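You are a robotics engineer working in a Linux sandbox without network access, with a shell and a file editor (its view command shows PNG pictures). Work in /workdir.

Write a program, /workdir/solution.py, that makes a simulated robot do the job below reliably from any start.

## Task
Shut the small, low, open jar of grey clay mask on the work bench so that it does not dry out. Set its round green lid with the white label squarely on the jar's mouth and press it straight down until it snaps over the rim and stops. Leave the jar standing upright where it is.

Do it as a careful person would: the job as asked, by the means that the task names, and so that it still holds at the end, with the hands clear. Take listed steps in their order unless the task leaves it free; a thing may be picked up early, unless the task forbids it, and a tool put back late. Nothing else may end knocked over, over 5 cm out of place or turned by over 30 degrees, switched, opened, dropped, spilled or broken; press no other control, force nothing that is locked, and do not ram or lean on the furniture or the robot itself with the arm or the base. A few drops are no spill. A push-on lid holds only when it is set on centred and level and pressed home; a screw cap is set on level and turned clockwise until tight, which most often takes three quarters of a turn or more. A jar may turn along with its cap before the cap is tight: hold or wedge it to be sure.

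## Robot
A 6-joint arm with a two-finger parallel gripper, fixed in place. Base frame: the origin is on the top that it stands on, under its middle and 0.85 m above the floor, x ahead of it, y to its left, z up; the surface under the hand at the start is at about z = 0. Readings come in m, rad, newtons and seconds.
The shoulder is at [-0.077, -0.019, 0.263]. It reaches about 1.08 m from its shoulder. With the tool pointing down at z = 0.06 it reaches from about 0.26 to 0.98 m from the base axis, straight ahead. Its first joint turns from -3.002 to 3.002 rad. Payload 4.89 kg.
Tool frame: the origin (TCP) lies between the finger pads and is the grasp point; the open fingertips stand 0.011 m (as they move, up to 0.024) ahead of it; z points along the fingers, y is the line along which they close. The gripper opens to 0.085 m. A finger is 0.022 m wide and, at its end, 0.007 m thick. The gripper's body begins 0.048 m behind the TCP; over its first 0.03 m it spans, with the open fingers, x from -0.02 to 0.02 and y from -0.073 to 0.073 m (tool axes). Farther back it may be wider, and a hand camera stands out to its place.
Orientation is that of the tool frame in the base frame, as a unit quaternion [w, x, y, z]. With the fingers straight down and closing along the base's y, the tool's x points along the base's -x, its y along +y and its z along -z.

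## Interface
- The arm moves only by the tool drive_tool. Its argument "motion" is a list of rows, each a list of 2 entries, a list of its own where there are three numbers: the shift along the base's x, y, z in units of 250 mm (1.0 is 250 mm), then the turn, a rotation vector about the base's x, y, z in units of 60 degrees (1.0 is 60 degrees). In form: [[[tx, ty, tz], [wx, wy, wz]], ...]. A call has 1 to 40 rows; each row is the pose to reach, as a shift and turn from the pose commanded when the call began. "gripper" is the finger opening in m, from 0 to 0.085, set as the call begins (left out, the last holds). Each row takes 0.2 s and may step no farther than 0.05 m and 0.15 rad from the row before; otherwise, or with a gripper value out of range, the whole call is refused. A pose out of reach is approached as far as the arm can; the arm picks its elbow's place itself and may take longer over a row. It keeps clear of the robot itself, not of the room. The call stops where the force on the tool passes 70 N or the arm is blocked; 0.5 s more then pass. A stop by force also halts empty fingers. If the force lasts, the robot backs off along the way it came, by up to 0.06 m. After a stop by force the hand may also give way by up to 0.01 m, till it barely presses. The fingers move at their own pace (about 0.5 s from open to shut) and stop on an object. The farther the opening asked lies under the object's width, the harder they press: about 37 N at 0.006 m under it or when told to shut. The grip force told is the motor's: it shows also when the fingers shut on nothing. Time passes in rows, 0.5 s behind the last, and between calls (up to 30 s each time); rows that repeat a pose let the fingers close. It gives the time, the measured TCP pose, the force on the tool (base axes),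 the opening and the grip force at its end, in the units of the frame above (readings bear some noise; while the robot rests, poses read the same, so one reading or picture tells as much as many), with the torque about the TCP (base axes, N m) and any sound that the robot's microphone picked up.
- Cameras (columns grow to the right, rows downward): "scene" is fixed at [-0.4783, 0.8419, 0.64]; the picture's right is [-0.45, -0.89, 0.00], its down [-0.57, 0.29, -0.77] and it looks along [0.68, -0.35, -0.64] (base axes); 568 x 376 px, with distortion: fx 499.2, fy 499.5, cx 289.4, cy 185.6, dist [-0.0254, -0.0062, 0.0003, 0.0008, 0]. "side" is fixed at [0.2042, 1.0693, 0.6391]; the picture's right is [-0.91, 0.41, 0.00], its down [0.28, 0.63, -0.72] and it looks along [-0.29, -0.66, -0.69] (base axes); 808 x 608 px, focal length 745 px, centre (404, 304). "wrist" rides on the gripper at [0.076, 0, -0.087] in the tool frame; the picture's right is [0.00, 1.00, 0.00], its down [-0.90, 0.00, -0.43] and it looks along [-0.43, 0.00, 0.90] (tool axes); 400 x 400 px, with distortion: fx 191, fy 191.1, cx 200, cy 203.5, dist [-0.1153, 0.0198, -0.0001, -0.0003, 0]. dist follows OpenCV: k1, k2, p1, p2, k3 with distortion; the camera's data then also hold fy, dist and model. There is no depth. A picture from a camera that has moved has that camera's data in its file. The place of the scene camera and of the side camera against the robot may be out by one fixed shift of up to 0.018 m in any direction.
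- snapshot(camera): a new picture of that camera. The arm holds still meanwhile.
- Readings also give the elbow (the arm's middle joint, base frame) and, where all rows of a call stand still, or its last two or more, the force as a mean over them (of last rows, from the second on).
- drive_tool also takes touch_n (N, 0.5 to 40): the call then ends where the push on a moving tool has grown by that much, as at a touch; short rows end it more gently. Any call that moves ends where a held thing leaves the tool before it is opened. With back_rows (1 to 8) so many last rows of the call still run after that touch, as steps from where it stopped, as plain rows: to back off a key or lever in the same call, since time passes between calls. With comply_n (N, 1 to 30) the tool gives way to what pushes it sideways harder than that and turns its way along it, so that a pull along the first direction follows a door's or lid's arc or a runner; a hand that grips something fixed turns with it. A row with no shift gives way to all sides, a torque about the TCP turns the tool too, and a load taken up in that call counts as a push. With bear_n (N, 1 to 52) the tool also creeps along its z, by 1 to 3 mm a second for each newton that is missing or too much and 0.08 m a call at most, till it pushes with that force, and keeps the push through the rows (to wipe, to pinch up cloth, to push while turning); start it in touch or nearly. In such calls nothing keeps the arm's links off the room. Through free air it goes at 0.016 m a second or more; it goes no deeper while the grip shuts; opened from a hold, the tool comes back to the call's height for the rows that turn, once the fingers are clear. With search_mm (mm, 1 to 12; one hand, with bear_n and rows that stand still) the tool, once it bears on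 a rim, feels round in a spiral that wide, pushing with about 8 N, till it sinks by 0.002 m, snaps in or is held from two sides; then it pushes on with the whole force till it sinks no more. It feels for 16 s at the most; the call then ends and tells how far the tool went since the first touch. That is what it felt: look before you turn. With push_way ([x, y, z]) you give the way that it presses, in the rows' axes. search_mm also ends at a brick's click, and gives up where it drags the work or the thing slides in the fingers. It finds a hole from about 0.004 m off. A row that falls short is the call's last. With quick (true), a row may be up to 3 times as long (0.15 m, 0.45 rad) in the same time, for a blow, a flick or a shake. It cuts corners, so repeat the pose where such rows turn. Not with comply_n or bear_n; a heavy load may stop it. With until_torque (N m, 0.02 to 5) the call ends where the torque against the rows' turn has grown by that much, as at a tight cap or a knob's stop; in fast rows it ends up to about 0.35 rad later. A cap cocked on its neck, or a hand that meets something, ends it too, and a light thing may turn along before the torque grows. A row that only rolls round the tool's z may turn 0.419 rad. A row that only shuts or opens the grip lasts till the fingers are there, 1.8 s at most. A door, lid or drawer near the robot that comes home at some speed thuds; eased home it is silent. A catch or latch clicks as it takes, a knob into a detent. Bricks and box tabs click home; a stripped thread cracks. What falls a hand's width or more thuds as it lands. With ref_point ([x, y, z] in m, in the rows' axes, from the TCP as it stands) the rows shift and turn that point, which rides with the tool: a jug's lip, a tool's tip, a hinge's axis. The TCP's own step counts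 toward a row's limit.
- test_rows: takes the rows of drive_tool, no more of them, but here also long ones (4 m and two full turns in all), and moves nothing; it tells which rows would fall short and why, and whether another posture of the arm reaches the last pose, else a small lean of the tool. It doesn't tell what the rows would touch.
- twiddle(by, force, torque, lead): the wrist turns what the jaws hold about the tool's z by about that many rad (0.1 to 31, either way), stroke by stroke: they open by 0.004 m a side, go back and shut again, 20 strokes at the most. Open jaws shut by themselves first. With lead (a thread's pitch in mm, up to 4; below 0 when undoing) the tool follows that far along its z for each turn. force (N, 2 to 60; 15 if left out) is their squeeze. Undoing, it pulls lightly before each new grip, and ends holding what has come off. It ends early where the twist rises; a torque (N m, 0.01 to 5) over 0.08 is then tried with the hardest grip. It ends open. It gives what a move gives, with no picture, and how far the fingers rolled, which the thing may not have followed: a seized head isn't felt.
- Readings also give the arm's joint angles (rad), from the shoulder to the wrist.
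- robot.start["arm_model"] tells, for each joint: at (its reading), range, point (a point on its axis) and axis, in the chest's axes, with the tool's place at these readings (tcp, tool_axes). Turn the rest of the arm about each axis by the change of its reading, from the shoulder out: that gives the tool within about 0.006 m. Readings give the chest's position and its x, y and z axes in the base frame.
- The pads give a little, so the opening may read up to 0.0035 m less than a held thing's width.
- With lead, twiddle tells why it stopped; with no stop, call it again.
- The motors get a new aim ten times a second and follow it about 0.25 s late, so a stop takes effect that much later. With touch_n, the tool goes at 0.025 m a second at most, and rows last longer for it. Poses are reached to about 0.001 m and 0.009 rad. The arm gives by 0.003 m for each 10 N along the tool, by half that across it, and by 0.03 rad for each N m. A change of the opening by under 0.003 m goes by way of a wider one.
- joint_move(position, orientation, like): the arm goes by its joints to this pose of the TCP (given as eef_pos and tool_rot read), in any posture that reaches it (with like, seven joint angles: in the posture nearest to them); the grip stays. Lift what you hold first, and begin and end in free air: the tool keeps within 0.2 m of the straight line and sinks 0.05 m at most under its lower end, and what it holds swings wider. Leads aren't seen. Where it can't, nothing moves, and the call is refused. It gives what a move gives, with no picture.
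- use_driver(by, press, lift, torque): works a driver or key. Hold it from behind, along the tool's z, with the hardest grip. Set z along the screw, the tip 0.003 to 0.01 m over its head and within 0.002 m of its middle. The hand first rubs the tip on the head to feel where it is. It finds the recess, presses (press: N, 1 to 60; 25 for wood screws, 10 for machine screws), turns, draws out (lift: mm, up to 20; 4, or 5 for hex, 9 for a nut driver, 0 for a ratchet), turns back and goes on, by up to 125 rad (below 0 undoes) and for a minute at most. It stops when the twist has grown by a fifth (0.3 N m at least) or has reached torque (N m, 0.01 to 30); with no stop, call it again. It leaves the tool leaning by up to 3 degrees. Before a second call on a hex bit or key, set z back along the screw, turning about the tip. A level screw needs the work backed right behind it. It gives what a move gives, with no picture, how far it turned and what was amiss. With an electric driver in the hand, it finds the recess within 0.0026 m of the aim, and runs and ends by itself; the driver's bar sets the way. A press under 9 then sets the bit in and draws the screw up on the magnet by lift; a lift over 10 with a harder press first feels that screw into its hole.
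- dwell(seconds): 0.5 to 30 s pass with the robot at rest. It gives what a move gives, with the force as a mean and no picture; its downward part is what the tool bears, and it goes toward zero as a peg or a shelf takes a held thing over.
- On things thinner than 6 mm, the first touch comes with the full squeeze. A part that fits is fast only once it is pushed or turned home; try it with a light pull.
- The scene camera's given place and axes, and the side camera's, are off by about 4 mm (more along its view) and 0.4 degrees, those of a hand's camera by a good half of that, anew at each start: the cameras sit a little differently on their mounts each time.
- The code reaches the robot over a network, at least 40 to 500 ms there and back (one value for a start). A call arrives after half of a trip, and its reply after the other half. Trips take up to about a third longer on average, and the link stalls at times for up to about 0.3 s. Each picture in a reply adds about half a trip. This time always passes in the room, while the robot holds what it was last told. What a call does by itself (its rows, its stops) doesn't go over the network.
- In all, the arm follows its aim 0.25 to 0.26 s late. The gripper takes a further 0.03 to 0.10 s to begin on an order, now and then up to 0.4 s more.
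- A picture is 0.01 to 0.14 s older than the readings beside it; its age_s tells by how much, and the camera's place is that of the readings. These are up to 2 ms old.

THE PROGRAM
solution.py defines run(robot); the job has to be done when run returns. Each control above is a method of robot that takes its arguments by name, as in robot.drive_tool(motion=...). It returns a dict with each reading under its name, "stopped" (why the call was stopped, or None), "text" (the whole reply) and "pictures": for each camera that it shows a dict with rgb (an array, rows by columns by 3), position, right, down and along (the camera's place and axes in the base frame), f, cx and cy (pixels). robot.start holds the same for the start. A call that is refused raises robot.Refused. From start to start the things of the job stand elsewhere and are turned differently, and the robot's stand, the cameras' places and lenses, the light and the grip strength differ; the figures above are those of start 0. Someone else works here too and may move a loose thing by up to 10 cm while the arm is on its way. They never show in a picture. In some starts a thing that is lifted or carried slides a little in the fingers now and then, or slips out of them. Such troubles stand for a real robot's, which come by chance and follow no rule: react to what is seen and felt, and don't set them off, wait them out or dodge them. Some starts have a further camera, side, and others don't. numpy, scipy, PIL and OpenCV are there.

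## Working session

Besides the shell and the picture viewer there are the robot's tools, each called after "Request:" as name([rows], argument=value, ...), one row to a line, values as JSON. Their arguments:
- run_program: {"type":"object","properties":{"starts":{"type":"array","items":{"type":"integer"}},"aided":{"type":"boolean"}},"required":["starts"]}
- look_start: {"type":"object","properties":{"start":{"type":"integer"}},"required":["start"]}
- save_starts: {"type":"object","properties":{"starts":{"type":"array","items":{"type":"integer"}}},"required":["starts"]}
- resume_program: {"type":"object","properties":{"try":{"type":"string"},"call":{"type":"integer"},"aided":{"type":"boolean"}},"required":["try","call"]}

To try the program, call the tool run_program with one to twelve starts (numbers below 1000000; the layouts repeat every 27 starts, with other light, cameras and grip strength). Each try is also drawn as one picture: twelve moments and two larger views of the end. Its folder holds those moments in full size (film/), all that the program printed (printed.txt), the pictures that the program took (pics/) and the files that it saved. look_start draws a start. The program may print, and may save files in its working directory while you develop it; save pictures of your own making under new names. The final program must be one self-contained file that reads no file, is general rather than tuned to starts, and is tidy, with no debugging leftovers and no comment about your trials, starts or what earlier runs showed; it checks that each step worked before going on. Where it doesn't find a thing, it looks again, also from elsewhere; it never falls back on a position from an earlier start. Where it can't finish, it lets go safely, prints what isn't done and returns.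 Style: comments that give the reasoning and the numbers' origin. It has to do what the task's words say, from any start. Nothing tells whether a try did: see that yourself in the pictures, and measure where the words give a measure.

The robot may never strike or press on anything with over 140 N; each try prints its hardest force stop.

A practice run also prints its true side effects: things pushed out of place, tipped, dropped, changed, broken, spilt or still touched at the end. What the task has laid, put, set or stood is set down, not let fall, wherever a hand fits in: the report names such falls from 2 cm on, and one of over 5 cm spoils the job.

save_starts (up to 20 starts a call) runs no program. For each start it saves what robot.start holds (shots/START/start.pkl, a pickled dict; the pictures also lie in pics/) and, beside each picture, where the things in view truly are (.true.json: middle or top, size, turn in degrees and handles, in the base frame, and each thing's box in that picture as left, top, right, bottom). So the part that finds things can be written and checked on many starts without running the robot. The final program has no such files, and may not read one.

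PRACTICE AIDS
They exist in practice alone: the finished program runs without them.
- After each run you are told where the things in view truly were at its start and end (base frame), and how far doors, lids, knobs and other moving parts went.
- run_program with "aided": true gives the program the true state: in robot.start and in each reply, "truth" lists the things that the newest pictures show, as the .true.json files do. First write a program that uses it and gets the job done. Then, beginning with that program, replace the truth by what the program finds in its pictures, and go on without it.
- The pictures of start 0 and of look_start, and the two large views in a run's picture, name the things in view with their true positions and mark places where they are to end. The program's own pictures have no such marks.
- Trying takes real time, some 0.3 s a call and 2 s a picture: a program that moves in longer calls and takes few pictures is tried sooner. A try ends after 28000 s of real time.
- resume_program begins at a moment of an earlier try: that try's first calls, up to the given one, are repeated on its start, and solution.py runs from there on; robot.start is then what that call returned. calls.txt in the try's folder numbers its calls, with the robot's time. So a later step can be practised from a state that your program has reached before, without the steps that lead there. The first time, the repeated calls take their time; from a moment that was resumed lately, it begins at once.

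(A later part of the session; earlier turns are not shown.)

```bash
cd /workdir && cat src/c_map.py src/d_grip.py
```

```text
# ---------------------------------------------------------------- the map

CLEAR_ROWS = 226    # of the hand camera's picture; the open fingers begin below
MARGIN = (30, 25)   # pixels by which that part grows when it is straightened
NEARNESS = np.linspace(1 / 1.1, 1 / 0.17, 110)  # 1/depth, in steps of about a pixel
MISMATCH = 0.12     # cap on the difference of log brightness, for hidden points


def straightened(view):
    """The picture's fine detail without distortion (NaN outside), and its matrix."""
    matrix = view.matrix.copy()
    matrix[:2, 2] += MARGIN
    width = view.rgb.shape[1]
    x, y = cv2.initUndistortRectifyMap(view.matrix, view.dist, None, matrix,
                                       (width + 2 * MARGIN[0], CLEAR_ROWS + MARGIN[1]),
                                       cv2.CV_32FC1)
    log = np.log(np.maximum(cv2.remap(view.rgb, x, y, cv2.INTER_CUBIC), 0) + 20)
    # Shade and sheen move with the hand, so most of the broad tones are taken out.
    detail = cv2.GaussianBlur(log, (0, 0), 0.6) - 0.7 * cv2.GaussianBlur(log, (0, 0), 4)
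    detail[(x < 2) | (x > width - 3) | (y < 4) | (y > CLEAR_ROWS)] = np.nan
    return detail, matrix


def sweep(view, detail, matrix, others):
    """1/depth of the pixels on edges that match the other pictures at one depth only."""
    costs = []
    for nearness in NEARNESS:
        total, count = 0.25 * MISMATCH, np.float32(0.5)
        for other, other_detail in others:
            shift = np.outer(other.axes @ (view.position - other.position), UP) * nearness
            warp = matrix @ (other.axes @ view.axes.T + shift) @ np.linalg.inv(matrix)
            seen = cv2.warpPerspective(other_detail, warp, detail.shape[1::-1],
                                       flags=cv2.INTER_LINEAR | cv2.WARP_INVERSE_MAP,
                                       borderValue=(np.nan,) * 3)
            miss = cv2.transform(cv2.absdiff(seen, detail), np.full((1, 3), 1 / 3))
            miss = cv2.GaussianBlur(miss, (5, 5), 1.5)
            total = total + np.where(np.isfinite(miss), np.minimum(miss, MISMATCH), 0)
            count = count + np.isfinite(miss)
        costs.append(np.where(count > 2, total / count, MISMATCH))
    costs = np.array(costs)
    best = costs.argmin(0).clip(1, len(costs) - 2)
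    before, least, after = (np.take_along_axis(costs, best[None] + k, 0)[0] for k in (-1, 0, 1))
    rival = np.where(abs(np.arange(len(costs))[:, None, None] - best) > 4, costs, MISMATCH).min(0)
    between = 0.5 * (before - after) / np.maximum(before + after - 2 * least, 1e-6)
    slope = np.hypot(*(cv2.Sobel(detail, cv2.CV_32F, *d) for d in ((1, 0), (0, 1)))).max(2) / 8
    sure = (least < 0.85 * rival) & (slope > 0.015) & (abs(between) <= 0.5)
    return np.where(sure, NEARNESS[best] + between * (NEARNESS[1] - NEARNESS[0]), np.nan)


def stereo(views):
    """Points on edges and print, each borne out by the depths of two more views."""
    details, matrices = zip(*map(straightened, views))
    matrix = matrices[0]
    depths = []
    for view, detail in zip(views, details):
        order = np.argsort([np.linalg.norm(v.position - view.position) for v in views])
        depths.append(sweep(view, detail, matrix, [(views[k], details[k]) for k in order[1:5]]))
    cloud = []
    for view, nearness in zip(views, depths):
        y, x = np.nonzero(np.isfinite(nearness))
        local = np.c_[x, y, np.ones(len(x))] @ np.linalg.inv(matrix).T / nearness[y, x, None]
        points = view.position + local @ view.axes
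        votes = 0
        for other, its_nearness in zip(views, depths):
            seen = (points - other.position) @ other.axes.T @ matrix.T
            there = ndimage.map_coordinates(its_nearness, (seen[:, 1::-1] / seen[:, 2:]).T,
                                            order=0, cval=np.nan)
            votes = votes + (abs(there - 1 / seen[:, 2]) < 0.06)
        cloud.append(points[votes >= 3])
    return np.concatenate(cloud)


# The arm, from robot.start["arm_model"].
BASE = np.array([0.06, 0.0, 0.263])     # on the first axis, at the shoulder's height
UPPER_ARM, FOREARM = 0.425, 0.392
FOREARM_SIDE, TOOL_SIDE = 0.007, 0.134  # to the left of the first axis
WRIST_LINK, TOOL_LINK = 0.100, 0.242
LINK_RADIUS = 0.041

# Balls (x, y, z, radius in tool axes) that hold the lid and the open hand, sized from
# the robot's description and pictures: fingers, body, camera, and the box opposite it.
HELD_LID = [(x, y, 0.012, 0.015) for x in (-0.02, 0.02) for y in (-0.012, 0.012)]
HAND = np.array(
    HELD_LID
    + [(0, side * y, z, r) for side in (-1, 1) for y, z, r in (
        (0.047, 0.004, 0.012), (0.049, -0.016, 0.013), (0.055, -0.036, 0.018),
        (0.053, -0.062, 0.023), (0.055, -0.086, 0.018), (0.025, -0.07, 0.025))]
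    + [(0, 0, -z, LINK_RADIUS) for z in np.linspace(0.10, 0.275, 8)]
    + [(0.078, 0, -0.10, 0.028), (0.05, 0, -0.12, 0.022)]
    + [(-0.04, 0, -0.11, 0.025), (-0.04, 0, -0.135, 0.025)])


def tool_axes(poses):
    """Rotation matrices of poses: the tool points down, turned by yaw, then leant."""
    poses = np.asarray(poses)
    c, s, zero = np.cos(poses[..., 5]), np.sin(poses[..., 5]), np.zeros(poses.shape[:-1])
    down = np.stack([c, s, zero, s, -c, zero, zero, zero, zero - 1], -1)
    lean = Rotation.from_rotvec(np.stack([poses[..., 3], poses[..., 4], zero], -1))
    return lean.as_matrix() @ down.reshape(*zero.shape, 3, 3)


def arm_balls(poses):
    """Middles and radii of balls round hand, wrist and forearm; and which poses
    the arm reaches in its starting posture."""
    axes = tool_axes(poses)
    hand = poses[:, None, :3] + HAND[:, :3] @ axes.transpose(0, 2, 1)
    third = poses[:, :3] - TOOL_LINK * axes[:, :, 2]    # the wrist's joints, from the tool back
    x, y, _ = (third - BASE).T
    span = np.maximum(np.hypot(x, y), 0.2)
    heading = np.arctan2(y, x) - np.arcsin(TOOL_SIDE / span)
    ahead = np.c_[np.cos(heading), np.sin(heading), 0 * heading]
    left = np.cross(UP, ahead)
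    link = np.cross(axes[:, :, 2], left)
    link /= np.linalg.norm(link, axis=1, keepdims=True)
    second = third - WRIST_LINK * link
    first = second - (TOOL_SIDE - FOREARM_SIDE) * left
    out, high = ((first - BASE) * ahead).sum(1), first[:, 2] - BASE[2]
    far = np.hypot(out, high)
    rise = np.arctan2(high, out) + np.arccos(np.clip(
        (UPPER_ARM ** 2 + far ** 2 - FOREARM ** 2) / (2 * UPPER_ARM * far), -1, 1))
    elbow = BASE + FOREARM_SIDE * left + UPPER_ARM * (
        np.cos(rise)[:, None] * ahead + np.sin(rise)[:, None] * UP)
    # Each joint's housing juts out 0.03 beyond the next link.
    links = [a[:, None] + (b - a)[:, None] * np.linspace(0, 1, n + 1)[1:, None] for a, b, n in (
        (third, second - 0.03 * link, 5), (second, first - 0.03 * left, 6), (first, elbow, 12))]
    balls = np.concatenate([hand, *links], 1)
    radii = np.r_[HAND[:, 3], np.full(balls.shape[1] - len(HAND), LINK_RADIUS)]
    # An upper arm that leans back by 0.4 meets the robot's body. The last joint
    # ends at 3.05; a lean turns it by up to 0.2 more than reckoned here.
    reached = ((far < UPPER_ARM + FOREARM - 0.006) & (span > 0.28) & (rise < np.pi / 2 + 0.33)
               & (abs(heading + np.pi - poses[:, 5]) < 2.8))
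    return balls, radii, reached


class Room:
    """Distances to what stereo has seen."""

    VOXEL = 0.0075
    TALLEST = 0.36      # what is seen below this stands on the bench

    def __init__(self, points, eye, lids, jars):
        """lids and jars list all places where these were seen, the present one last."""
        self.jar = jars[-1]

        def beside(places, gap):
            return cKDTree(np.array(places)[:, :2]).query(points[:, :2])[0] > gap

        # Leave out the bench, the robot, the lid and the jar, with their depth noise.
        points = points[(points[:, 2] > 0.018) & beside([BASE], 0.25)
                        & (beside(lids, 0.055) | (points[:, 2] > 0.05))
                        & (beside(jars, 0.055) | (points[:, 2] > 0.11))]
        # A real edge gives dozens of points to the centimetre, a false match few.
        points = points[cKDTree(points).query_ball_point(points, 0.01, return_length=True) >= 15]
        # What hangs higher, like a shelf, shows only its front: fill in behind it.
        high = points[points[:, 2] > self.TALLEST]
        behind = (high - eye) * [1, 1, 0]
        behind /= np.linalg.norm(behind, axis=1, keepdims=True)
        points = np.concatenate([points] + [high + behind * d for d in np.arange(0, 0.25, 0.01)])

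        places = np.array([BASE[:2], lids[-1][:2], self.jar])
        self.corner = np.append(places.min(0) - 0.4, 0.0)
        shape = ((np.append(places.max(0) + 0.4, 0.8) - self.corner) / self.VOXEL).astype(int)
        cells = np.round((points - self.corner) / self.VOXEL).astype(int)
        solid = np.zeros(shape, bool)
        solid[tuple(cells[((cells >= 0) & (cells < shape)).all(1)].T)] = True
        level = int(self.TALLEST / self.VOXEL)
        solid[..., level::-1] = np.logical_or.accumulate(solid[..., level::-1], axis=2)
        solid[..., level + 1:] = np.logical_or.accumulate(solid[..., level + 1:], axis=2)
        self.distances = ndimage.distance_transform_edt(~solid, self.VOXEL).astype(np.float32)

    def clearance(self, poses, mind_jar=True, laden=True):
        """The least gap between arm and room at each pose; -0.1 out of reach."""
        balls, radii, reached = arm_balls(np.atleast_2d(poses))
        if not laden:
            balls, radii = balls[:, len(HELD_LID):], radii[len(HELD_LID):]
        cells = np.moveaxis((balls - self.corner) / self.VOXEL, -1, 0)
        gaps = ndimage.map_coordinates(self.distances, cells, order=1, mode="nearest")
        if mind_jar:
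            beside = np.linalg.norm(balls[..., :2] - self.jar, axis=-1) - JAR_RADIUS
            gaps = np.minimum(gaps, np.hypot(np.maximum(beside, 0),
                                             np.maximum(balls[..., 2] - JAR_HEIGHT, 0)))
        return np.where(reached, (gaps - radii).min(1), -0.1)


# ---------------------------------------------------------------- ways

SWING = np.array([1, 1, 1, 0.25, 0.25, 0.09])   # how far wrist and camera go per unit of pose
ROOMY = 0.035       # a gap that needs no widening
TIGHT = 0.008       # the least gap: map and arm are each good to about 0.004
LOWEST = 0.06       # of the TCP on a way; a leaning lid hangs 0.035 lower
MOST_LEAN = 0.55


def legs_cost(room, starts, ends):
    """For straight legs: their cost and least gap. Short, low and roomy is cheap;
    low, because a lid that slips out should not fall far."""
    lengths = np.linalg.norm((ends - starts) * SWING, axis=1)
    counts = (lengths / 0.01).astype(int) + 1
    firsts = np.cumsum(counts) - counts
    leg = np.repeat(np.arange(len(counts)), counts)
    share = (np.arange(len(leg)) - firsts[leg] + 0.5) / counts[leg]
    poses = starts[leg] + (ends - starts)[leg] * share[:, None]
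    gaps = np.concatenate([room.clearance(part)
                           for part in np.array_split(poses, len(poses) // 20000 + 1)])
    rate = (1 + 4 * poses[:, 2] + 30 * np.maximum(1 - gaps / ROOMY, 0) ** 2
            + 1000 * (gaps < TIGHT))
    return np.add.reduceat(rate, firsts) * lengths / counts, np.minimum.reduceat(gaps, firsts)


def plan_way(room, start, goal):
    """Poses to pass from start to goal: straight if there is room, else the best
    way through a net of random poses, which is then pulled taut."""
    ends = np.array([start, goal])
    at_ends = room.clearance(ends).min()
    if legs_cost(room, ends[:1], ends[1:])[1][0] >= ROOMY:
        return [goal]
    low = np.r_[ends[:, :2].min(0) - 0.2, LOWEST, -MOST_LEAN, -MOST_LEAN, ends[:, 5].min() - 1.2]
    high = np.r_[ends[:, :2].max(0) + 0.2, 0.42, MOST_LEAN, MOST_LEAN, ends[:, 5].max() + 1.2]
    random = np.random.default_rng(0)
    for count in (2000, 6000):
        # Half lie anywhere, half round the two ends, where the room is narrowest.
        spread = random.normal(size=(count, 6)) * random.uniform(0.01, 0.07, (count, 1)) / SWING
        nodes = np.r_[random.uniform(low, high, (count, 6)),
                      np.clip(ends[random.integers(2, size=count)] + spread + [0, 0, 0.04, 0, 0, 0],
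                              low, high)]
        nodes = np.r_[ends, nodes[room.clearance(nodes) > TIGHT]]
        near = cKDTree(nodes * SWING).query(nodes * SWING, min(11, len(nodes)))[1]
        pairs = np.c_[np.repeat(near[:, 0], near.shape[1] - 1), near[:, 1:].ravel()]
        a, b = np.unique(np.sort(np.r_[pairs, [(0, 1)]]), axis=0).T
        net = coo_matrix((legs_cost(room, nodes[a], nodes[b])[0], (a, b)), (len(nodes),) * 2)
        towards = dijkstra(net, directed=False, indices=1, return_predecessors=True)[1]
        chain = [0]
        while chain[-1] != 1:
            chain.append(towards[chain[-1]])
        way = pull_taut(room, nodes[chain], low, high, random)
        if legs_cost(room, way[:-1], way[1:])[1].min() >= min(TIGHT, at_ends - 0.001):
            return list(way[1:])
    raise Trouble("the map shows no clear way for the arm")


def pull_taut(room, way, low, high, random):
    """Drop or shift the way's corners one by one for as long as that pays."""
    way = list(way)
    for size in np.geomspace(0.04, 0.004, 12):
        for k in range(len(way) - 2, 0, -1):
            before, corner, after = way[k - 1:k + 2]
            pulls = random.uniform(0, 1, (60, 1)) ** 2 * ((before + after) / 2 - corner)
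            shifted = np.clip(corner + pulls + random.normal(size=(60, 6)) * size / SWING / 2,
                              low, high)
            tries = np.r_[[before, corner], shifted]
            costs = (legs_cost(room, np.tile(before, (len(tries), 1)), tries)[0]
                     + legs_cost(room, tries, np.tile(after, (len(tries), 1)))[0])
            if costs[0] < 1.01 * costs.min():
                del way[k]
            else:
                way[k] = tries[costs.argmin()]
    return np.array(way)


# ---------------------------------------------------------------- grips

TIPS_OPEN, TIPS_ON_LID, TIPS_SHUT = 0.0108, 0.0158, 0.0241  # the fingertips, ahead of the TCP
HALF_FINGER = 0.011
CAMERA = np.array([0.076, 0.0, -0.087])     # in tool axes
# The hand may tilt about the line along which it closes, and still grip a level
# lid. A tilt over 0 lifts the camera; under -20 degrees it would near the bench.
TILTS = np.radians([0, 10, -10, 20, -20, 30])
LIFT = 0.06     # takes the lid from the bench to over the jar's height
HOVER = 0.035   # over the seat; even the shut fingertips clear the seated lid there


def bearing(place):
    return np.arctan2(place[1] - BASE[1], place[0] - BASE[0])


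def tilted(place, yaw, tilt):
    return np.r_[place, tilt * np.sin(yaw), -tilt * np.cos(yaw), yaw]


def shifted(pose, up, back=0.0):
    """The pose raised, and moved level away from the camera's side."""
    return pose + [-back * np.cos(pose[5]), -back * np.sin(pose[5]), up, 0, 0, 0]


def tip_depth(tips, tilt):
    """How far the fingertips' lowest corner lies under the TCP."""
    return tips * np.cos(tilt) + HALF_FINGER * abs(np.sin(tilt))


def grip_pose(point, yaw, tilt):
    """The pose that grips a level lid whose lower edge has its middle at point.

    The lid is thin, so the fingertips go down to that edge. Tilted pads meet it
    so near their lowest corner that they miss only 0.0015 of its height.
    """
    pose = tilted(point + (tip_depth(TIPS_ON_LID, tilt) + 0.0003) * UP, yaw, tilt)
    off_middle = np.sign(tilt) * (HALF_FINGER - 0.0015 / max(abs(np.sin(tilt)), 0.0015 / HALF_FINGER))
    return shifted(pose, 0.0, TIPS_ON_LID * np.sin(tilt) - off_middle * np.cos(tilt))


def best_approach(room, point, tilt, yaw_now, rise, looks, **minding):
    """(merit, grip pose, look pose) for the yaw and look with most room.

    The hand goes from one of the looks, given as (up, back), to rise over the
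    grip and then straight down. The merit is the least gap on that way, less a
    few mm for turning far or for a look later in the list.
    """
    choices = []
    for yaw in bearing(point) + np.pi + np.arange(-3.0, 2.7, 0.15):
        low = grip_pose(point, yaw, tilt)
        for rank, (up, back) in enumerate(looks):
            above, look = shifted(low, rise), shifted(low, up, back)
            way = np.r_[np.linspace(low, above, 5), np.linspace(above, look, 8)]
            gap = room.clearance(way, **minding).min()
            if gap > TIGHT:
                merit = min(gap, 0.025) + 0.1 * min(gap, 0.07)
                choices.append((merit - 0.002 * rank - 0.0015 * abs(yaw - yaw_now), low, look))
    return max(choices, key=lambda choice: choice[0], default=(-np.inf, None, None))


def lid_approach(room, lid, tilt, yaw_now):
    """The lid is looked at from along the tool's axis."""
    looks = [(up, up * np.tan(tilt)) for up in (0.10, 0.06)]
    return best_approach(room, lid, tilt, yaw_now, LIFT, looks, mind_jar=lid[2] == 0, laden=False)


def jar_approach(room, jar, tilt, yaw_now):
    """The jar is looked at from where the whole rim shows past the held lid; the
    lower, the larger it shows."""
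    beside, _, over = tool_axes(tilted(np.zeros(3), 0.0, tilt)) @ (CAMERA - TIPS_ON_LID * UP)
    slope = (beside - LID_RADIUS) / over    # of the sight line past the lid's edge
    looks = [(up, max(0.0, LID_RADIUS + JAR_RADIUS + 0.010 - slope * up))
             for up in (HOVER, 0.07, 0.11, 0.15)]
    return best_approach(room, np.append(jar, SHUT_HEIGHT), tilt, yaw_now, HOVER, looks,
                         mind_jar=False)


def best_tilt(room, lid, jar, yaw_now):
    """The tilt with most room at both places; 10 degrees must gain 0.004 of it."""
    merits = [min(lid_approach(room, lid, tilt, yaw_now)[0], jar_approach(room, jar, tilt, yaw_now)[0])
              - 0.023 * abs(tilt) for tilt in TILTS]
    if max(merits) == -np.inf:
        raise Trouble("the map shows no room for the hand at the lid or at the jar")
    return TILTS[np.argmax(merits)]
```

```bash
cd /workdir && cat src/e_job.py; cat dev/footer.py dev/offset.py dev/mk.sh dev/ed.py
```

```text
# ---------------------------------------------------------------- the arm

OPEN = 0.085
STILL = [[0.0, 0.0, 0.0], [0.0, 0.0, 0.0]]


def row(shift, turn=np.zeros(3)):
    return [(np.asarray(shift) / 0.25).tolist(), (turn / np.radians(60)).tolist()]


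class Arm:
    """The robot's calls in terms of poses, with heights counted from the bench."""

    def __init__(self, robot):
        self.robot = robot
        self.reading = robot.start
        self.bench = 0.0        # the bench's z in the base frame, as felt
        self.eye_error = np.zeros(3)    # of the hand camera's place, in its own axes
        self.holding = False
        self.snapped = False

    @property
    def place(self):
        return np.array(self.reading["eef_pos"]) - self.bench * UP

    @property
    def axes(self):
        return Rotation.from_quat(np.roll(self.reading["tool_rot"], -1)).as_matrix()

    @property
    def pose(self):
        joints = self.reading["joint angles"]
        return pose_of(self.place, self.axes, joints[0] + np.pi - joints[-1])

    def view(self, camera="wrist"):
        view = View(self.robot.snapshot(camera=camera)["pictures"][camera], camera == "wrist")
        return view.moved(self.eye_error) if view.on_hand else view

    def views(self):
        return [self.view(camera) for camera in self.robot.start["pictures"]]

    def drive(self, rows, **options):
        self.reading = self.robot.drive_tool(motion=rows, **options)
        self.snapped |= "snap" in str(self.reading.get("heard"))
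        if self.holding and self.reading["opening"] < 2 * LID_RADIUS - 0.008:
            self.holding = False
            raise Trouble("the lid has slipped out of the fingers")

    def grip(self, opening):
        self.holding = False
        self.drive([STILL] * 4, gripper=opening)

    def move(self, goal, step=0.045, tries=2):
        """Go straight to a pose. Starting and stopping softly keeps the arm on the line."""
        start = self.pose
        turn = np.linalg.norm((goal - start)[3:])
        count = int(np.pi / 2 * max(np.linalg.norm((goal - start) * SWING) / step, turn / 0.11)) + 2
        if count > 40 or turn > 2.5:
            self.move((start + goal) / 2, step)
            self.move(goal, step)
            return
        shares = (1 - np.cos(np.linspace(0, np.pi, count + 1)[1:, None])) / 2
        poses = start + (goal - start) * shares
        turns = Rotation.from_matrix(tool_axes(poses) @ self.axes.T).as_rotvec()
        self.drive([row(pose[:3] - start[:3], turn) for pose, turn in zip(poses, turns)])
        if self.reading["stopped"]:
            raise Trouble(f"the arm was stopped: {self.reading['stopped']}")
        # Rows count from the commanded pose, which lies up to 0.013 too deep after a push.
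        miss = np.linalg.norm((self.pose - goal) * SWING)
        if miss > 0.006 and tries > 1:
            self.move(goal, step, tries - 1)
        elif miss > 0.015:
            raise Trouble("the arm fell short of a pose")

    def nudge(self, shift, **options):
        """A slow shift. The hand's turn is left alone, since each change of it
        takes up the joints' play anew."""
        count = int(np.linalg.norm(shift) / 0.005) + 1
        self.drive([row(shift * (k + 1) / count) for k in range(count)], **options)

    def feel_down(self, depth):
        """Go down by depth at most; True if something was touched."""
        self.nudge(-depth * UP, touch_n=3)
        return self.reading["stopped"] is not None

    def push_down(self, force, **options):
        self.drive([STILL] * 10, bear_n=force, push_way=[0, 0, -1], **options)


def pose_of(place, axes, yaw_near):
    """The pose with these tool axes, its yaw within half a turn of yaw_near."""
    lean = np.cross(-UP, axes[:, 2])
    lean /= np.sinc(np.arccos(np.clip(-axes[2, 2], -1, 1)) / np.pi)
    x, y, _ = Rotation.from_rotvec(-lean).apply(axes[:, 0])
    yaw = yaw_near + (np.arctan2(y, x) - yaw_near + np.pi) % (2 * np.pi) - np.pi
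    return np.r_[place, lean[:2], yaw]


# ---------------------------------------------------------------- the job

OVER_ALL = 0.35     # a TCP height that clears bottles and pouches, which are under 0.3


def survey_pose(heading, out, left, height, tilt):
    """A pose by a line from the arm's axis, with the camera on the arm's left."""
    way = np.array([np.cos(heading), np.sin(heading)])
    place = BASE[:2] + out * way + left * np.array([-way[1], way[0]])
    return tilted([*place, height], heading + np.pi / 2, tilt)


class Job:

    def __init__(self, robot):
        self.arm = Arm(robot)
        self.lids = []      # where the middle of the lid's lower edge was seen lying
        self.jars = []      # where the jar's axis was seen
        self.points = self.eye = self.room = None
        self.tilt = 0.0     # of the hand when the lid in it is level
        self.spot = None    # where the lid was taken from the bench
        self.held = None    # the lid's lower middle and its normal, in tool axes

    # -- finding things

    def sight(self, views):
        """Note where these views show the lid and the jar; tell which were seen."""
        lid = find(lid_scores, LID_HEIGHT, views)
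        jar = find(jar_scores, CLAY_HEIGHT, views)
        if lid is not None:
            self.lids.append(np.append(lid, 0.0))
        if jar is not None:
            self.jars.append(jar)
        return lid is not None, jar is not None

    def first_look(self):
        """Find the lid, and leave the hand high over the things on the bench."""
        arm = self.arm
        self.sight([View(picture, camera == "wrist")
                    for camera, picture in arm.robot.start["pictures"].items()])
        # What hangs over the bench is not known yet, so draw in a little while rising.
        heading, out = bearing(arm.place), np.linalg.norm((arm.place - BASE)[:2])
        high = survey_pose(heading, out - 0.04 * (out > 0.38), 0.0, OVER_ALL, 0.0)
        arm.move(np.r_[high[:3], arm.pose[3:]])
        for turn in (0.5, 1.0, 1.5, None):
            if self.lids or self.sight(arm.views())[0]:
                return
            if turn:
                arm.move(survey_pose(heading + turn, 0.55, 0.0, OVER_ALL, 0.0))
        raise Trouble("the lid is nowhere to be seen")

    def survey(self):
        """Map the bench from two rows of pictures along the left edge of the work: one
        looking down, one looking right, where the arm's wrist hangs. The rows zigzag,
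        since stereo is blind to edges that run along the camera's way."""
        arm = self.arm
        heading = max(bearing(place) for place in self.lids[-1:] + self.jars[-1:])
        outs = np.linspace(0.44, 0.75, 7)
        tracks = ([survey_pose(heading, out, 0.04 * (-1) ** (k // 2), 0.38 + 0.06 * (k % 2), -0.2)
                   for k, out in enumerate(outs[::-1])],
                  [survey_pose(heading, out, -0.08, 0.52 + 0.07 * (k % 2), -0.95)
                   for k, out in enumerate(outs)])
        if self.room is not None:
            self.fly(tracks[0][0])
        elif np.linalg.norm((arm.place - BASE)[:2]) < 0.42:
            # From so close in, a straight way would lean the elbow back into the body.
            arm.move(survey_pose((heading + bearing(arm.place)) / 2, 0.47, 0.0, OVER_ALL, 0.0))
        rows = [], []
        for track, views in zip(tracks, rows):
            for pose in track:
                arm.move(pose)
                views.append(arm.view())
        error = mount_error(rows[0] + rows[1], arm.place, arm.axes)
        arm.eye_error += error
        print("  mount", (error * 1000).round(1))
        rows = [[view.moved(error) for view in views] for views in rows]
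        arm.move(survey_pose(heading, 0.65, 0.0, OVER_ALL, 0.0))
        self.points = np.concatenate([stereo(views) for views in rows])
        self.eye = np.mean([view.position for view in rows[1]], 0)
        lid_seen, _ = self.sight(rows[0] + rows[1] + arm.views())
        if not self.jars:
            raise Trouble("the jar is nowhere to be seen")
        self.redraw_map()
        return lid_seen

    def redraw_map(self):
        self.room = Room(self.points, self.eye, self.lids, self.jars)

    def fly(self, goal):
        """Go to a pose round all that the map shows; slowly where it is narrow."""
        for corner in plan_way(self.room, self.arm.pose, goal):
            gap = legs_cost(self.room, self.arm.pose[None], corner[None])[1][0]
            print("  leg", corner.round(2), gap.round(3))
            self.arm.move(corner, np.clip(gap, 0.015, 0.045))

    def see_lid(self, view):
        """The lid's lower middle and normal, where it lies on the bench or on the jar."""
        for height in (0.0, JAR_HEIGHT):
            place = find(lid_scores, height + LID_HEIGHT, [view], view.position[:2], 0.35)
            label = place is not None and fit_label(view, np.append(place, height + LABEL_HEIGHT))
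            if label:
                return label[0] - LABEL_HEIGHT * label[1], label[1]
        raise Trouble("the lid is not where it was last seen")

    def note_lid(self, middle):
        on_jar = middle[2] > 0.03
        self.lids.append(middle * [1, 1, on_jar])
        if on_jar and np.linalg.norm(middle[:2] - self.jars[-1]) > JAR_RADIUS:
            self.jars.append(middle[:2])
            self.redraw_map()

    def look_again(self):
        """After a mishap: find lid and jar afresh, if need be in a new survey."""
        views = self.arm.views()
        lid_seen, _ = self.sight(views)
        try:
            self.note_lid(self.see_lid(next(view for view in views if view.on_hand))[0])
        except Trouble:
            if not lid_seen and not self.survey():
                raise Trouble("the lid is nowhere to be seen") from None
        self.redraw_map()

    def see_held_lid(self, view):
        """Measure anew how the lid sits in the fingers, as it may slide."""
        middle, normal = self.lid_in_hand, self.arm.axes @ self.held[1]
        label = fit_label(view, middle + LABEL_HEIGHT * normal, normal)
        if label is None:
            raise Trouble("the lid's label is not to be seen between the fingers")
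        self.keep_hold(label[0] - LABEL_HEIGHT * label[1], label[1])
        # Between flat pads it can turn only about the line along which they close.
        tilt = np.arctan2(self.held[1][0], -self.held[1][2])
        if abs(tilt - self.tilt) > np.radians(3):
            self.tilt = tilt

    def keep_hold(self, middle, normal):
        self.held = self.arm.axes.T @ (middle - self.arm.place), self.arm.axes.T @ normal
        print("  held", (self.held[0] * 1000).round(1), np.degrees(normal[:2]).round(1))

    @property
    def lid_in_hand(self):
        return self.arm.place + self.arm.axes @ self.held[0]

    # -- the steps

    def approach_jar(self):
        _, low, look = jar_approach(self.room, self.jars[-1], self.tilt, self.arm.pose[5])
        if low is None:
            raise Trouble("the map shows no room for this grip at the jar")
        return low, look

    def go_to_lid(self):
        """Bring the open hand just over the lid, following it if it is moved."""
        arm = self.arm
        for _ in range(5):
            lid = self.lids[-1]
            self.tilt = best_tilt(self.room, lid, self.jars[-1], arm.pose[5])
            _, low, look = lid_approach(self.room, lid, self.tilt, self.approach_jar()[0][5])
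            print("  tilt", np.degrees(self.tilt).round(), low.round(3))
            self.fly(look)
            for up in (LIFT, 0.02, None):
                self.note_lid(self.see_lid(arm.view())[0])
                if np.linalg.norm(self.lids[-1] - lid) > 0.015:
                    break
                if up is None:
                    return
                arm.move(shifted(grip_pose(self.lids[-1], low[5], self.tilt), up), 0.03)
            print("The lid lies elsewhere now.", self.lids[-1])
            if up != LIFT:
                arm.move(shifted(arm.pose, LIFT - 0.02), 0.03)
        raise Trouble("the lid does not stay put")

    def pick_up(self):
        arm = self.arm
        on_bench = self.lids[-1][2] == 0
        grip = grip_pose(self.lids[-1], arm.pose[5], self.tilt)
        arm.nudge((grip[:3] - arm.place) * [1, 1, 0])
        if on_bench:
            # Feel for the bench, then leave room for the tips' advance as they close.
            depth = tip_depth(TIPS_OPEN, self.tilt)
            touched = arm.feel_down(arm.place[2] - depth + 0.006)
            if not touched or abs(arm.place[2] - depth) > 0.005:
                raise Trouble("the fingertips did not meet the bench beside the lid")
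            arm.bench += arm.place[2] - depth
        arm.nudge((grip[2] - arm.place[2]) * UP)
        arm.grip(0.0)
        # The pads give by up to 0.0035.
        if not -0.005 < arm.reading["opening"] - 2 * LID_RADIUS < 0.002:
            raise Trouble("the fingers did not close on the lid's edge")
        view = arm.view()
        middle, normal = self.see_lid(view)
        print("  bench %.4f lid z %.4f" % (arm.bench, middle[2]), arm.reading["opening"])
        if on_bench:
            # Here the lid's height is known, which shows what is left of the camera's error.
            arm.eye_error -= view.axes @ UP * middle[2]
            self.spot = middle = middle * [1, 1, 0]
        self.keep_hold(middle, normal)
        arm.holding = True
        arm.move(shifted(arm.pose, LIFT if on_bench else HOVER), 0.02)

    def go_to_jar(self):
        """Carry the lid to where the rim can be measured, following the jar if it is moved."""
        arm = self.arm
        for _ in range(5):
            self.fly(self.approach_jar()[1])
            view = arm.view()
            self.see_held_lid(view)
            rim = fit_rim(view, self.jars[-1])
            if rim is not None:
                self.jars.append(rim)
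                return
            jar = find(jar_scores, CLAY_HEIGHT, arm.views(), self.jars[-1], 0.2)
            if jar is None:
                break
            print("The jar stands elsewhere now.", jar)
            self.jars.append(jar)
            self.redraw_map()
        raise Trouble("the jar is not where it was last seen")

    def centre_lid(self, height):
        """Bring the lid's lower middle on to the jar's axis, to within 0.0004."""
        for _ in range(4):
            shift = np.append(self.jars[-1], height) - self.lid_in_hand
            if np.linalg.norm(shift * [1, 1, 0.3]) < 0.0004:
                break
            self.arm.nudge(shift)

    def level_over_jar(self, height):
        """Hold the lid level over the jar, with its lower edge at that height."""
        pose = tilted(np.zeros(3), self.arm.pose[5], self.tilt)
        pose[:3] = np.append(self.jars[-1], height) - tool_axes(pose) @ self.held[0]
        if self.room.clearance(pose, mind_jar=False)[0] < TIGHT / 2:
            raise Trouble("the lid has turned in the fingers and there is no room to level it")
        self.arm.move(pose, 0.02)

    def set_on(self):
        """Lower the lid on to the rim and push it over, then let go."""
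        arm = self.arm
        for _ in range(3):
            self.go_to_jar()
            self.level_over_jar(SHUT_HEIGHT + HOVER)
            for _ in range(3):
                tilt = self.tilt
                self.level_over_jar(JAR_HEIGHT + 0.010)
                self.see_held_lid(arm.view())
                if self.tilt == tilt:
                    break
            self.centre_lid(JAR_HEIGHT + 0.003)
            touched = arm.feel_down(self.lid_in_hand[2] - SHUT_HEIGHT + 0.004)
            print("  touch", touched, ((self.lid_in_hand - [*self.jars[-1], 0]) * 1000).round(1))
            if touched:
                arm.push_down(18)
                print("  push", ((self.lid_in_hand - [*self.jars[-1], 0]) * 1000).round(1), arm.snapped)
                if not arm.snapped and self.lid_in_hand[2] > SHUT_HEIGHT + 0.003:
                    arm.push_down(18, search_mm=5)
                    print("  search", ((self.lid_in_hand - [*self.jars[-1], 0]) * 1000).round(1), arm.snapped, arm.reading["text"][-330:])
            over_rim = touched and self.lid_in_hand[2] < SHUT_HEIGHT + 0.003
            if over_rim or arm.snapped:
                arm.grip(OPEN)
            arm.move(shifted(arm.pose, HOVER), 0.02)
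            if not arm.holding:
                return
        raise Trouble("the lid does not go over the rim")

    def press_home(self):
        """Press on the middle of a lid that lies in its seat; True if it is home then."""
        arm = self.arm
        middle, _ = self.see_lid(arm.view())
        self.note_lid(middle)
        # On the rim its lower edge would be at the jar's full height.
        if abs(middle[2] - SHUT_HEIGHT) > 0.004:
            return False
        arm.grip(0.0)
        depth = tip_depth(TIPS_SHUT, self.tilt)
        corner = arm.axes @ [-HALF_FINGER * np.sign(self.tilt), 0, TIPS_SHUT]
        arm.nudge((middle - arm.place - corner) * [1, 1, 0])
        home = False
        if arm.feel_down(arm.place[2] - depth - LABEL_TOP + 0.004):
            for force in (28, 45):
                arm.push_down(force)
                print("  top", (arm.place[2] - depth).round(4), arm.reading["contact_force"], arm.snapped)
                home = arm.place[2] - depth < LABEL_TOP + 0.0003
                if home and arm.snapped:
                    break
        arm.move(shifted(arm.pose, 0.02), 0.02)
        arm.grip(OPEN)
        middle, normal = self.see_lid(arm.view())
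        self.note_lid(middle)
        print("  lid", ((middle - [*self.jars[-1], 0]) * 1000).round(1), np.degrees(normal[:2]).round(1))
        return home and abs(middle[2] - SHUT_HEIGHT) < 0.004

    def draw_back(self):
        """Take the hand up along its own axis, as far as there is room."""
        pose = self.arm.pose
        way = [shifted(pose, up, up * np.tan(self.tilt)) for up in np.arange(0.0, 0.15, 0.01)]
        gaps = self.room.clearance(way, mind_jar=False)
        self.arm.move(way[np.cumprod(gaps >= min(gaps[0], 0.025)).sum() - 1], 0.02)

    def let_go(self):
        """Lay a held lid down where it was taken, and lift the open hand off."""
        arm = self.arm
        if arm.holding:
            low = None if self.spot is None else lid_approach(self.room, self.spot, self.tilt, arm.pose[5])[1]
            if low is not None:
                self.fly(shifted(low, LIFT))
            arm.feel_down(min(self.lid_in_hand[2] + 0.005, 0.195))
        arm.grip(OPEN)
        arm.move(shifted(arm.pose, max(0.0, 0.095 - arm.place[2])), 0.02)

    def attempt(self):
        self.go_to_lid()
        if self.lids[-1][2] == 0 or not self.press_home():
            self.pick_up()
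            self.set_on()
            if not self.press_home():
                raise Trouble("the lid is not home")
        self.draw_back()


def run(robot):
    job = Job(robot)
    job.first_look()
    job.survey()
    for attempt in range(6):
        try:
            if attempt:
                job.look_again()
            job.attempt()
            print("The jar is shut.")
            return
        except Trouble as trouble:
            print(f"Trouble: {trouble}.")
            job.let_go()


# ---- development only
import pickle, traceback
class _Rec:
    def __init__(s, r):
        s._r = r; s.start = r.start; s.Refused = r.Refused; s.log = [dict(r.start)]
    def __getattr__(s, n):
        f = getattr(s._r, n)
        def g(**k):
            r = f(**k); e = dict(r); e['call'] = n; e['args'] = k
            e['stack'] = [x.name for x in traceback.extract_stack()[:-1]][-5:]
            if _JOB: e['state'] = (_JOB[0].arm.eye_error.copy(), _JOB[0].arm.bench, _JOB[0].jars[-1:], _JOB[0].lids[-1:], _JOB[0].held, _JOB[0].tilt)
            s.log.append(e)
            if r.get('heard') or (r.get('stopped') and 'changed by as much' not in r['stopped']): print('   #', len(s.log) - 1, r.get('heard'), r.get('stopped'))
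            return r
        return g
_JOB = []
_init = Job.__init__
def _init2(s, r):
    _init(s, r); _JOB[:] = [s]
Job.__init__ = _init2
_run = run
def run(robot):
    global REC
    REC = r = _Rec(robot)
    try:
        _run(r)
    except Exception:
        print(traceback.format_exc()[-500:])
    finally:
        pickle.dump(r.log, open('log.pkl', 'wb'))
        if _JOB[0].points is not None: pickle.dump((_JOB[0].points.astype('f4'), _JOB[0].eye, _JOB[0].lids, _JOB[0].jars), open('cloud.pkl', 'wb'))
_fit_rim = fit_rim
def fit_rim(view, guess):
    r = _fit_rim(view, guess)
    if r is None: return r
    k = int(abs(REC.start['eef_pos'][0]) * 1e4) % 3
    a = _JOB[0].arm.axes
    d = [a[:2, 0], a[:2, 1], -0.7 * (a[:2, 0] + a[:2, 1])][k] * 0.0035
    print('  offset kind', k, d.round(4))
    return r + d
cd /workdir; cat src/a_head.py src/b_vision.py src/c_map.py src/d_grip.py src/e_job.py "$@" > solution.py; python3 -c "import solution" && wc -l solution.py
class Ed:
    def __init__(s,name): s.p=f'/workdir/src/{name}.py'; s.s=open(s.p).read()
    def rep(s,x,y):
        assert x in s.s, x
        s.s=s.s.replace(x,y); return s
    def between(s,x,y,new):
        a=s.s.index(x); b=s.s.index(y,a) if y else len(s.s)
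        s.s=s.s[:a]+new+s.s[b:]; return s
    def save(s): open(s.p,'w').write(s.s)
```

```bash
cd /workdir && ls runs | tail -15 && cat dev/trace.py && for d in $(ls -d runs/* | tail -4); do echo == $d; head -c 2500 $d/printed.txt; done
```

```text
009_start1
009_start10
009_start12
009_start15
009_start17
009_start9
010_start10
010_start17
010_start2
010_start23
010_start26
010_start28
011_start4
011_start5
011_start8
import sys,pickle,numpy as np
from scipy.spatial.transform import Rotation
np.set_printoptions(precision=1,suppress=True,linewidth=170)
L=pickle.load(open(sys.argv[1]+'/log.pkl','rb')); a,b=int(sys.argv[2]),int(sys.argv[3])
for i,r in enumerate(L):
    if 'eef_pos' in r: last=r
    if not a<=i<=b: continue
    T={t['name']:t for t in r.get('truth',[])}
    s=f"{i} {r.get('call','')[:4]} {'/'.join(r.get('stack',[''])[-3:])[-34:]:34s}"
    if 'eef_pos' in r: s+=f" t={r['time']:.0f} {np.array(r['eef_pos'])*1000} F{np.array(r['contact_force'])} o={r['opening']*1000:.1f} {r['finger_force']}"
    if 'lid' in T and r.get('call')=='snapshot':
        R=Rotation.from_quat(np.roll(last['tool_rot'],-1))
        s+=f" lid {np.array(T['lid']['centre'])*1000} intool {R.inv().apply(np.array(T['lid']['centre'])-last['eef_pos'])*1000} tilt {T['lid']['tilt']}"
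        if 'clay mask jar' in T: s+=f" jar {np.array(T['clay mask jar']['centre'])*1000}"
    print(s, r.get('heard',''))
== runs/010_start28
  mount [ 1.3 -1.   0.5]
  tilt 30.0 [ 0.018  0.869  0.02  -0.014 -0.523  6.257]
  leg [-0.04  0.87  0.12 -0.01 -0.52  6.26] 0.174
  bench 0.0002 lid z -0.0002 0.0717
  held [-7.1  0.1 19.9] [1.8 0.1]
  leg [ 0.11  0.79  0.15  0.1  -0.48  4.68] 0.063
   # 47 thud stopped in row 21: the held thing left the tool; the commanded pose is now the measured one
Trouble: the lid has slipped out of the fingers.
  tilt 30.0 [ 0.108  0.843  0.02  -0.145 -0.503  6.003]
  leg [ 0.05  0.86  0.12 -0.14 -0.5   6.  ] 0.067
  bench 0.0000 lid z 0.0000 0.0717
  held [-8.1  0.  19.5] [ 1.1 -0.1]
  leg [ 0.17  0.72  0.28  0.13 -0.49  5.42] 0.033
  leg [ 0.27  0.73  0.31  0.22 -0.42  5.01] 0.032
  leg [ 0.37  0.76  0.19  0.25 -0.32  4.51] 0.033
   # 67 None stopped in row 9: the held thing left the tool; the commanded pose is now the measured one
Trouble: the lid has slipped out of the fingers.
  tilt 10.0 [0.412 0.756 0.018 0.011 0.174 3.078]
  leg [ 0.4   0.76  0.15  0.16 -0.2   4.24] 0.033
  leg [ 0.43  0.76  0.08  0.04 -0.02  3.43] 0.035
  leg [0.42 0.75 0.08 0.01 0.17 3.08] 0.027
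  bench 0.0002 lid z 0.0004 0.0709
  held [-2.4  0.1 17.9] [-0.4  0.1]
  leg [ 0.41  0.74  0.09  0.05 -0.01  2.7 ] 0.023
  leg [0.38 0.75 0.1  0.15 0.09 2.13] 0.028
  held [-2.6  0.3 18. ] [-0.7  0. ]
  rim r 31.7 n 120
  held [-2.3 -0.1 18. ] [-0.4  0.6]
  touch True [ 0.  -0.4 44.5]
   # 98 snap None
  push [ 0.2 -0.1 43.2] True
  top 0.0519 [-2.8, -4.4, 28.5] True
  lid [ 0.6  0.7 43.5] [-0.1  0.2]
The jar is shut.
== runs/011_start4
  mount [-0.5 -0.7  0.3]
  tilt 0.0 [0.018 0.867 0.016 0.    0.    3.261]
  leg [0.02 0.87 0.12 0.   0.   3.26] 0.074
  bench 0.0000 lid z 0.0013 0.0713
  held [ 0.1  0.  16.8] [-0.   0.4]
  leg [0.05 0.56 0.09 0.   0.   3.19] 0.02
  held [-0.   0.2 17.1] [-0.5 -0.2]
  rim r 31.6 n 117
  offset kind 1 [-0.0002  0.0035]
  held [-0.1  0.  17.2] [-0.2  0.2]
  touch True [-0.4  0.5 48.5]
  push [-0.2  0.9 48.1] False
  search [-3.  -3.8 48.3] False 9.3
joint angles: [1.461, 0.538, 0.0, 1.986, 2.52, 1.573, 1.412]
elbow: [0.0777, 0.2175, 0.6275]
joints allow a turn about the tool's z of: [1.571, -4.363]
the tool went since the first touch: [-0.0029, -0.0049, 0.0002]
chest position: [-0.0, -0.0002, 0.2631]
chest axes: [[1.0, 0.0, 0.0], [0.0, 1.0, 0.0001], [0.0, -0.0001, 1.0]]
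  leg [-0.01  0.55  0.11  0.    0.    3.19] 0.024
  leg [0.05 0.56 0.11 0.01 0.01 3.17] 0.034
  leg [0.05 0.56 0.09 0.   0.   3.19] 0.024
  held [-0.1  0.1 16.8] [-0.4  0.1]
  rim r 31.7 n 116
  offset kind 1 [-0.0001  0.0035]
  held [-0.4  0.2 17. ] [-0.4  0.1]
  touch True [ 0.2 -0.1 48.5]
  push [ 0.6  0.8 48.2] False
  search [-1.8 -3.7 48.4] False .7
joint angles: [1.463, 0.531, 0.0, 2.002, 2.525, 1.573, 1.419]
elbow: [0.0764, 0.2161, 0.6289]
joints allow a turn about the tool's z of: [1.571, -4.363]
the tool went since the first touch: [-0.0025, -0.0045, 0.0001]
chest position: [-0.0, -0.0002, 0.2631]
chest axes: [[1.0, 0.0, 0.0], [0.0, 1.0, 0.0001], [0.0, -0.0001, 1.0]]
  leg [ 0.02  0.55  0.12 -0.   -0.01  3.19] 0.024
  leg [0.05 0.56 0.09 0.   0.   3.19] 0.023
  held [ 0.   0.3 16.9] [-0.3 -0.2]
  rim r 31.6 n 116
  offset kind 1 [-0.0002  0.0035]
  held [-0.2  0.4 17. ] [-0.4 -0. ]
  touch True [ 0.3 -0.4 48.6]
  push [ 0.2  0.2 48.3] False
  search [ 3.3 -3.8 48.6] False 29.8
joint angles: [1.457, 0.522, 0.0, 2.021, 2.545, 1.576, 1.405]
elbow: [0.0774, 0.209, 0.6288]
joints allow a turn about the tool's z of: [1.571, -4.363]
the tool went since the first touch: [0.0031, -0.0041, 0.0004]
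chest position: [-0.0, -0.0002, 0.2631]
chest axes: [[1.0, 0.0, 0.0], [0.0, 1.0, 0.0001], [0.0, -0.0001, 1.0]]
Trouble: the lid does not go over the rim.
  leg [-0.01  0.56  0.11 -0.   -0.    3.22] 0.024
  leg [0.02 0.87 0.08 0.   0.   3.26] 0.034
  tilt 0.0 [0.02  0.867 0.016 0.    0.    3.258]
  leg [0.02 0.87 0.12 0.   0.   3.26] 0.058
  bench 0.0003 lid z -0.0004 0.0712
  held [ 1.1 -0.1 16. ] [-0.5  0.2]
  leg [0.03 0.55 0.09 0.   0.   3.23] 0.02
  held [ 1.1  0.2 16. ] [-0.9  0.4]
  rim r 31.== runs/011_start5
  mount [-1.8  0.  -4.2]
  tilt 0.0 [0.017 0.817 0.016 0.    0.    2.815]
  leg [0.02 0.82 0.12 0.   0.   2.81] 0.074
  bench 0.0001 lid z -0.0011 0.0717
  held [-1.7 -0.6 16.1] [-0.3  0.3]
  leg [0.11 0.49 0.11 0.01 0.   2.78] 0.034
  leg [0.11 0.48 0.09 0.   0.   2.79] 0.024
  held [-1.7 -0.4 16.5] [-0.6  0.4]
  rim r 31.6 n 117
  offset kind 0 [-0.0033  0.0012]
  held [-2.  -0.2 16.3] [-0.4  0.4]
  touch True [ 0.3 -0.1 48.6]
  push [ 0.4  0.5 46. ] False
  top 0.0562 [-2.6, -3.1, 28.7] False
  top 0.0555 [0.1, -7.3, 43.1] False
  lid [ 0.4  1.3 47.7] [-4.2  3.2]
Trouble: the lid is not home.
  tilt 0.0 [0.044 0.503 0.064 0.    0.    2.794]
  leg [0.04 0.5  0.16 0.   0.   2.79] 0.028
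  bench 0.0001 lid z 0.0465 0.0716
  held [-0.4 -0.8 18.2] [-4.4  4.5]
  leg [ 0.09  0.49  0.12 -0.    0.01  2.77] 0.027
  leg [0.1  0.48 0.09 0.   0.   2.8 ] 0.024
  held [-0.6 -0.6 18.4] [-4.3  4.8]
  rim r 31.7 n 117
  offset kind 0 [-0.0033  0.0012]
  held [ 0.  -0.3 18.5] [0.7 2.5]
  touch True [ 1.4  0.1 50. ]
  push [ 1.1  1.4 46.1] False
Trouble: the lid is not home.
  tilt 0.0 [0.042 0.504 0.064 0.    0.    2.797]
  leg [0.04 0.5  0.16 0.   0.   2.8 ] 0.028
  top 0.0553 [-0.5, -5.0, 27.9] False
   # 119 snap stopped in row 2: the force on the tool passed its limit at 70 N (the readings are from after the stop); the commanded pose is now the measured one
  top 0.0526 [-0.3, 1.3, 3.9] True
  lid [ 1.2  0.1 44. ] [0.4 0.2]
The jar is shut.
== runs/011_start8
  mount [-0.3 -1.  -1.8]
  tilt 0.0 [0.021 0.819 0.016 0.    0.    5.21 ]
  leg [0.02 0.82 0.12 0.   0.   5.21] 0.069
  bench 0.0000 lid z -0.0003 0.0714
  held [-0.6 -0.4 16.2] [ 0.4 -0.5]
  leg [0.1  0.52 0.09 0.   0.   5.16] 0.023
  held [-0.3 -0.4 16.4] [ 0.6 -0.6]
  rim r 31.7 n 117
  offset kind 2 [0.0011 0.0033]
  held [-0.2 -0.5 16.2] [ 0.6 -0.6]
  touch True [ 0.2  0.4 49.2]
  push [ 0.1  0.5 48.5] False
  search [ 4.8 -1.9 48.7] False e: 35.9
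joint angles: [1.126, 0.41, 0.0, 2.239, 2.648, 1.571, -0.897]
elbow: [0.1251, 0.1574, 0.65]
joints allow a turn about the tool's z of: [3.84, -2.094]
the tool went since the first touch: [0.0046, -0.0025, 0.0002]
chest position: [0.0001, -0.0, 0.2628]
chest axes: [[1.0, 0.0, 0.0], [0.0, 1.0, 0.0001], [0.0, -0.0001, 1.0]]
  leg [ 0.11  0.5   0.12  0.   -0.01  5.18] 0.023
  leg [0.1  0.53 0.09 0.   0.   5.16] 0.025
  held [-0.5 -0.4 16.5] [ 0.4 -0.4]
  rim r 31.7 n 116
  offset kind 2 [0.0011 0.0033]
  held [-0.1 -0.3 13.8] [0.3 0.4]
  touch True [ 0.   0.  48.8]
  push [ 0.5  1.1 48.2] False
  search [ 4.8 -1.4 48.6] False 35.5
joint angles: [1.112, 0.412, 0.0, 2.248, 2.655, 1.567, -0.908]
elbow: [0.1293, 0.1552, 0.6516]
joints allow a turn about the tool's z of: [3.84, -2.094]
the tool went since the first touch: [0.0047, -0.0026, 0.0002]
chest position: [0.0001, -0.0, 0.2628]
chest axes: [[1.0, 0.0, 0.0], [0.0, 1.0, 0.0001], [0.0, -0.0001, 1.0]]
  leg [ 0.13  0.47  0.11  0.   -0.01  5.16] 0.023
  leg [ 0.1   0.52  0.11 -0.01 -0.01  5.14] 0.034
  leg [0.11 0.52 0.09 0.   0.   5.16] 0.023
  held [ 0.1 -0.1 13.8] [0.3 0.5]
  rim r 31.7 n 119
  offset kind 2 [0.0012 0.0033]
  held [-0.1 -0.5 13.3] [-0.2  0.3]
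  touch True [-0.4 -0.3 49.6]
  push [ 0.2  0.7 49. ] False
  search [ 4.8 -1.4 49.1] False e: 35.7
joint angles: [1.1, 0.408, 0.0, 2.258, 2.669, 1.567, -0.913]
elbow: [0.1295, 0.1533, 0.6524]
joints allow a turn about the tool's z of: [3.84, -2.094]
the tool went since the first touch: [0.0046, -0.002, 0.0003]
chest position: [0.0001, -0.0, 0.2628]
chest axes: [[1.0, 0.0, 0.0], [0.0, 1.0, 0.0001], [0.0, -0.0001, 1.0]]
Trouble: the lid does not go over the rim.
  leg [ 0.13  0.48  0.12  0.01 -0.03  5.14] 0.022
  leg [ 0.06  0.66  0.07 -0.01 -0.02  5.19] 0.033
  leg [0.02 0.82 0.08 0.   0.   5.21] 0.036
  tilt 0.0 [0.022 0.82  0.016 0.    0.    5.209]
  leg [0.02 0.82 0.12 0.   0.   5.21] 0.055
  bench 0.0002 lid z -0.0002 0.0704
  held [-0.8 -0.5 16.1] [ 0.4 -0.7]
  leg [0.11 0.52 0.09 0.   0.   5.14] 0.02
```

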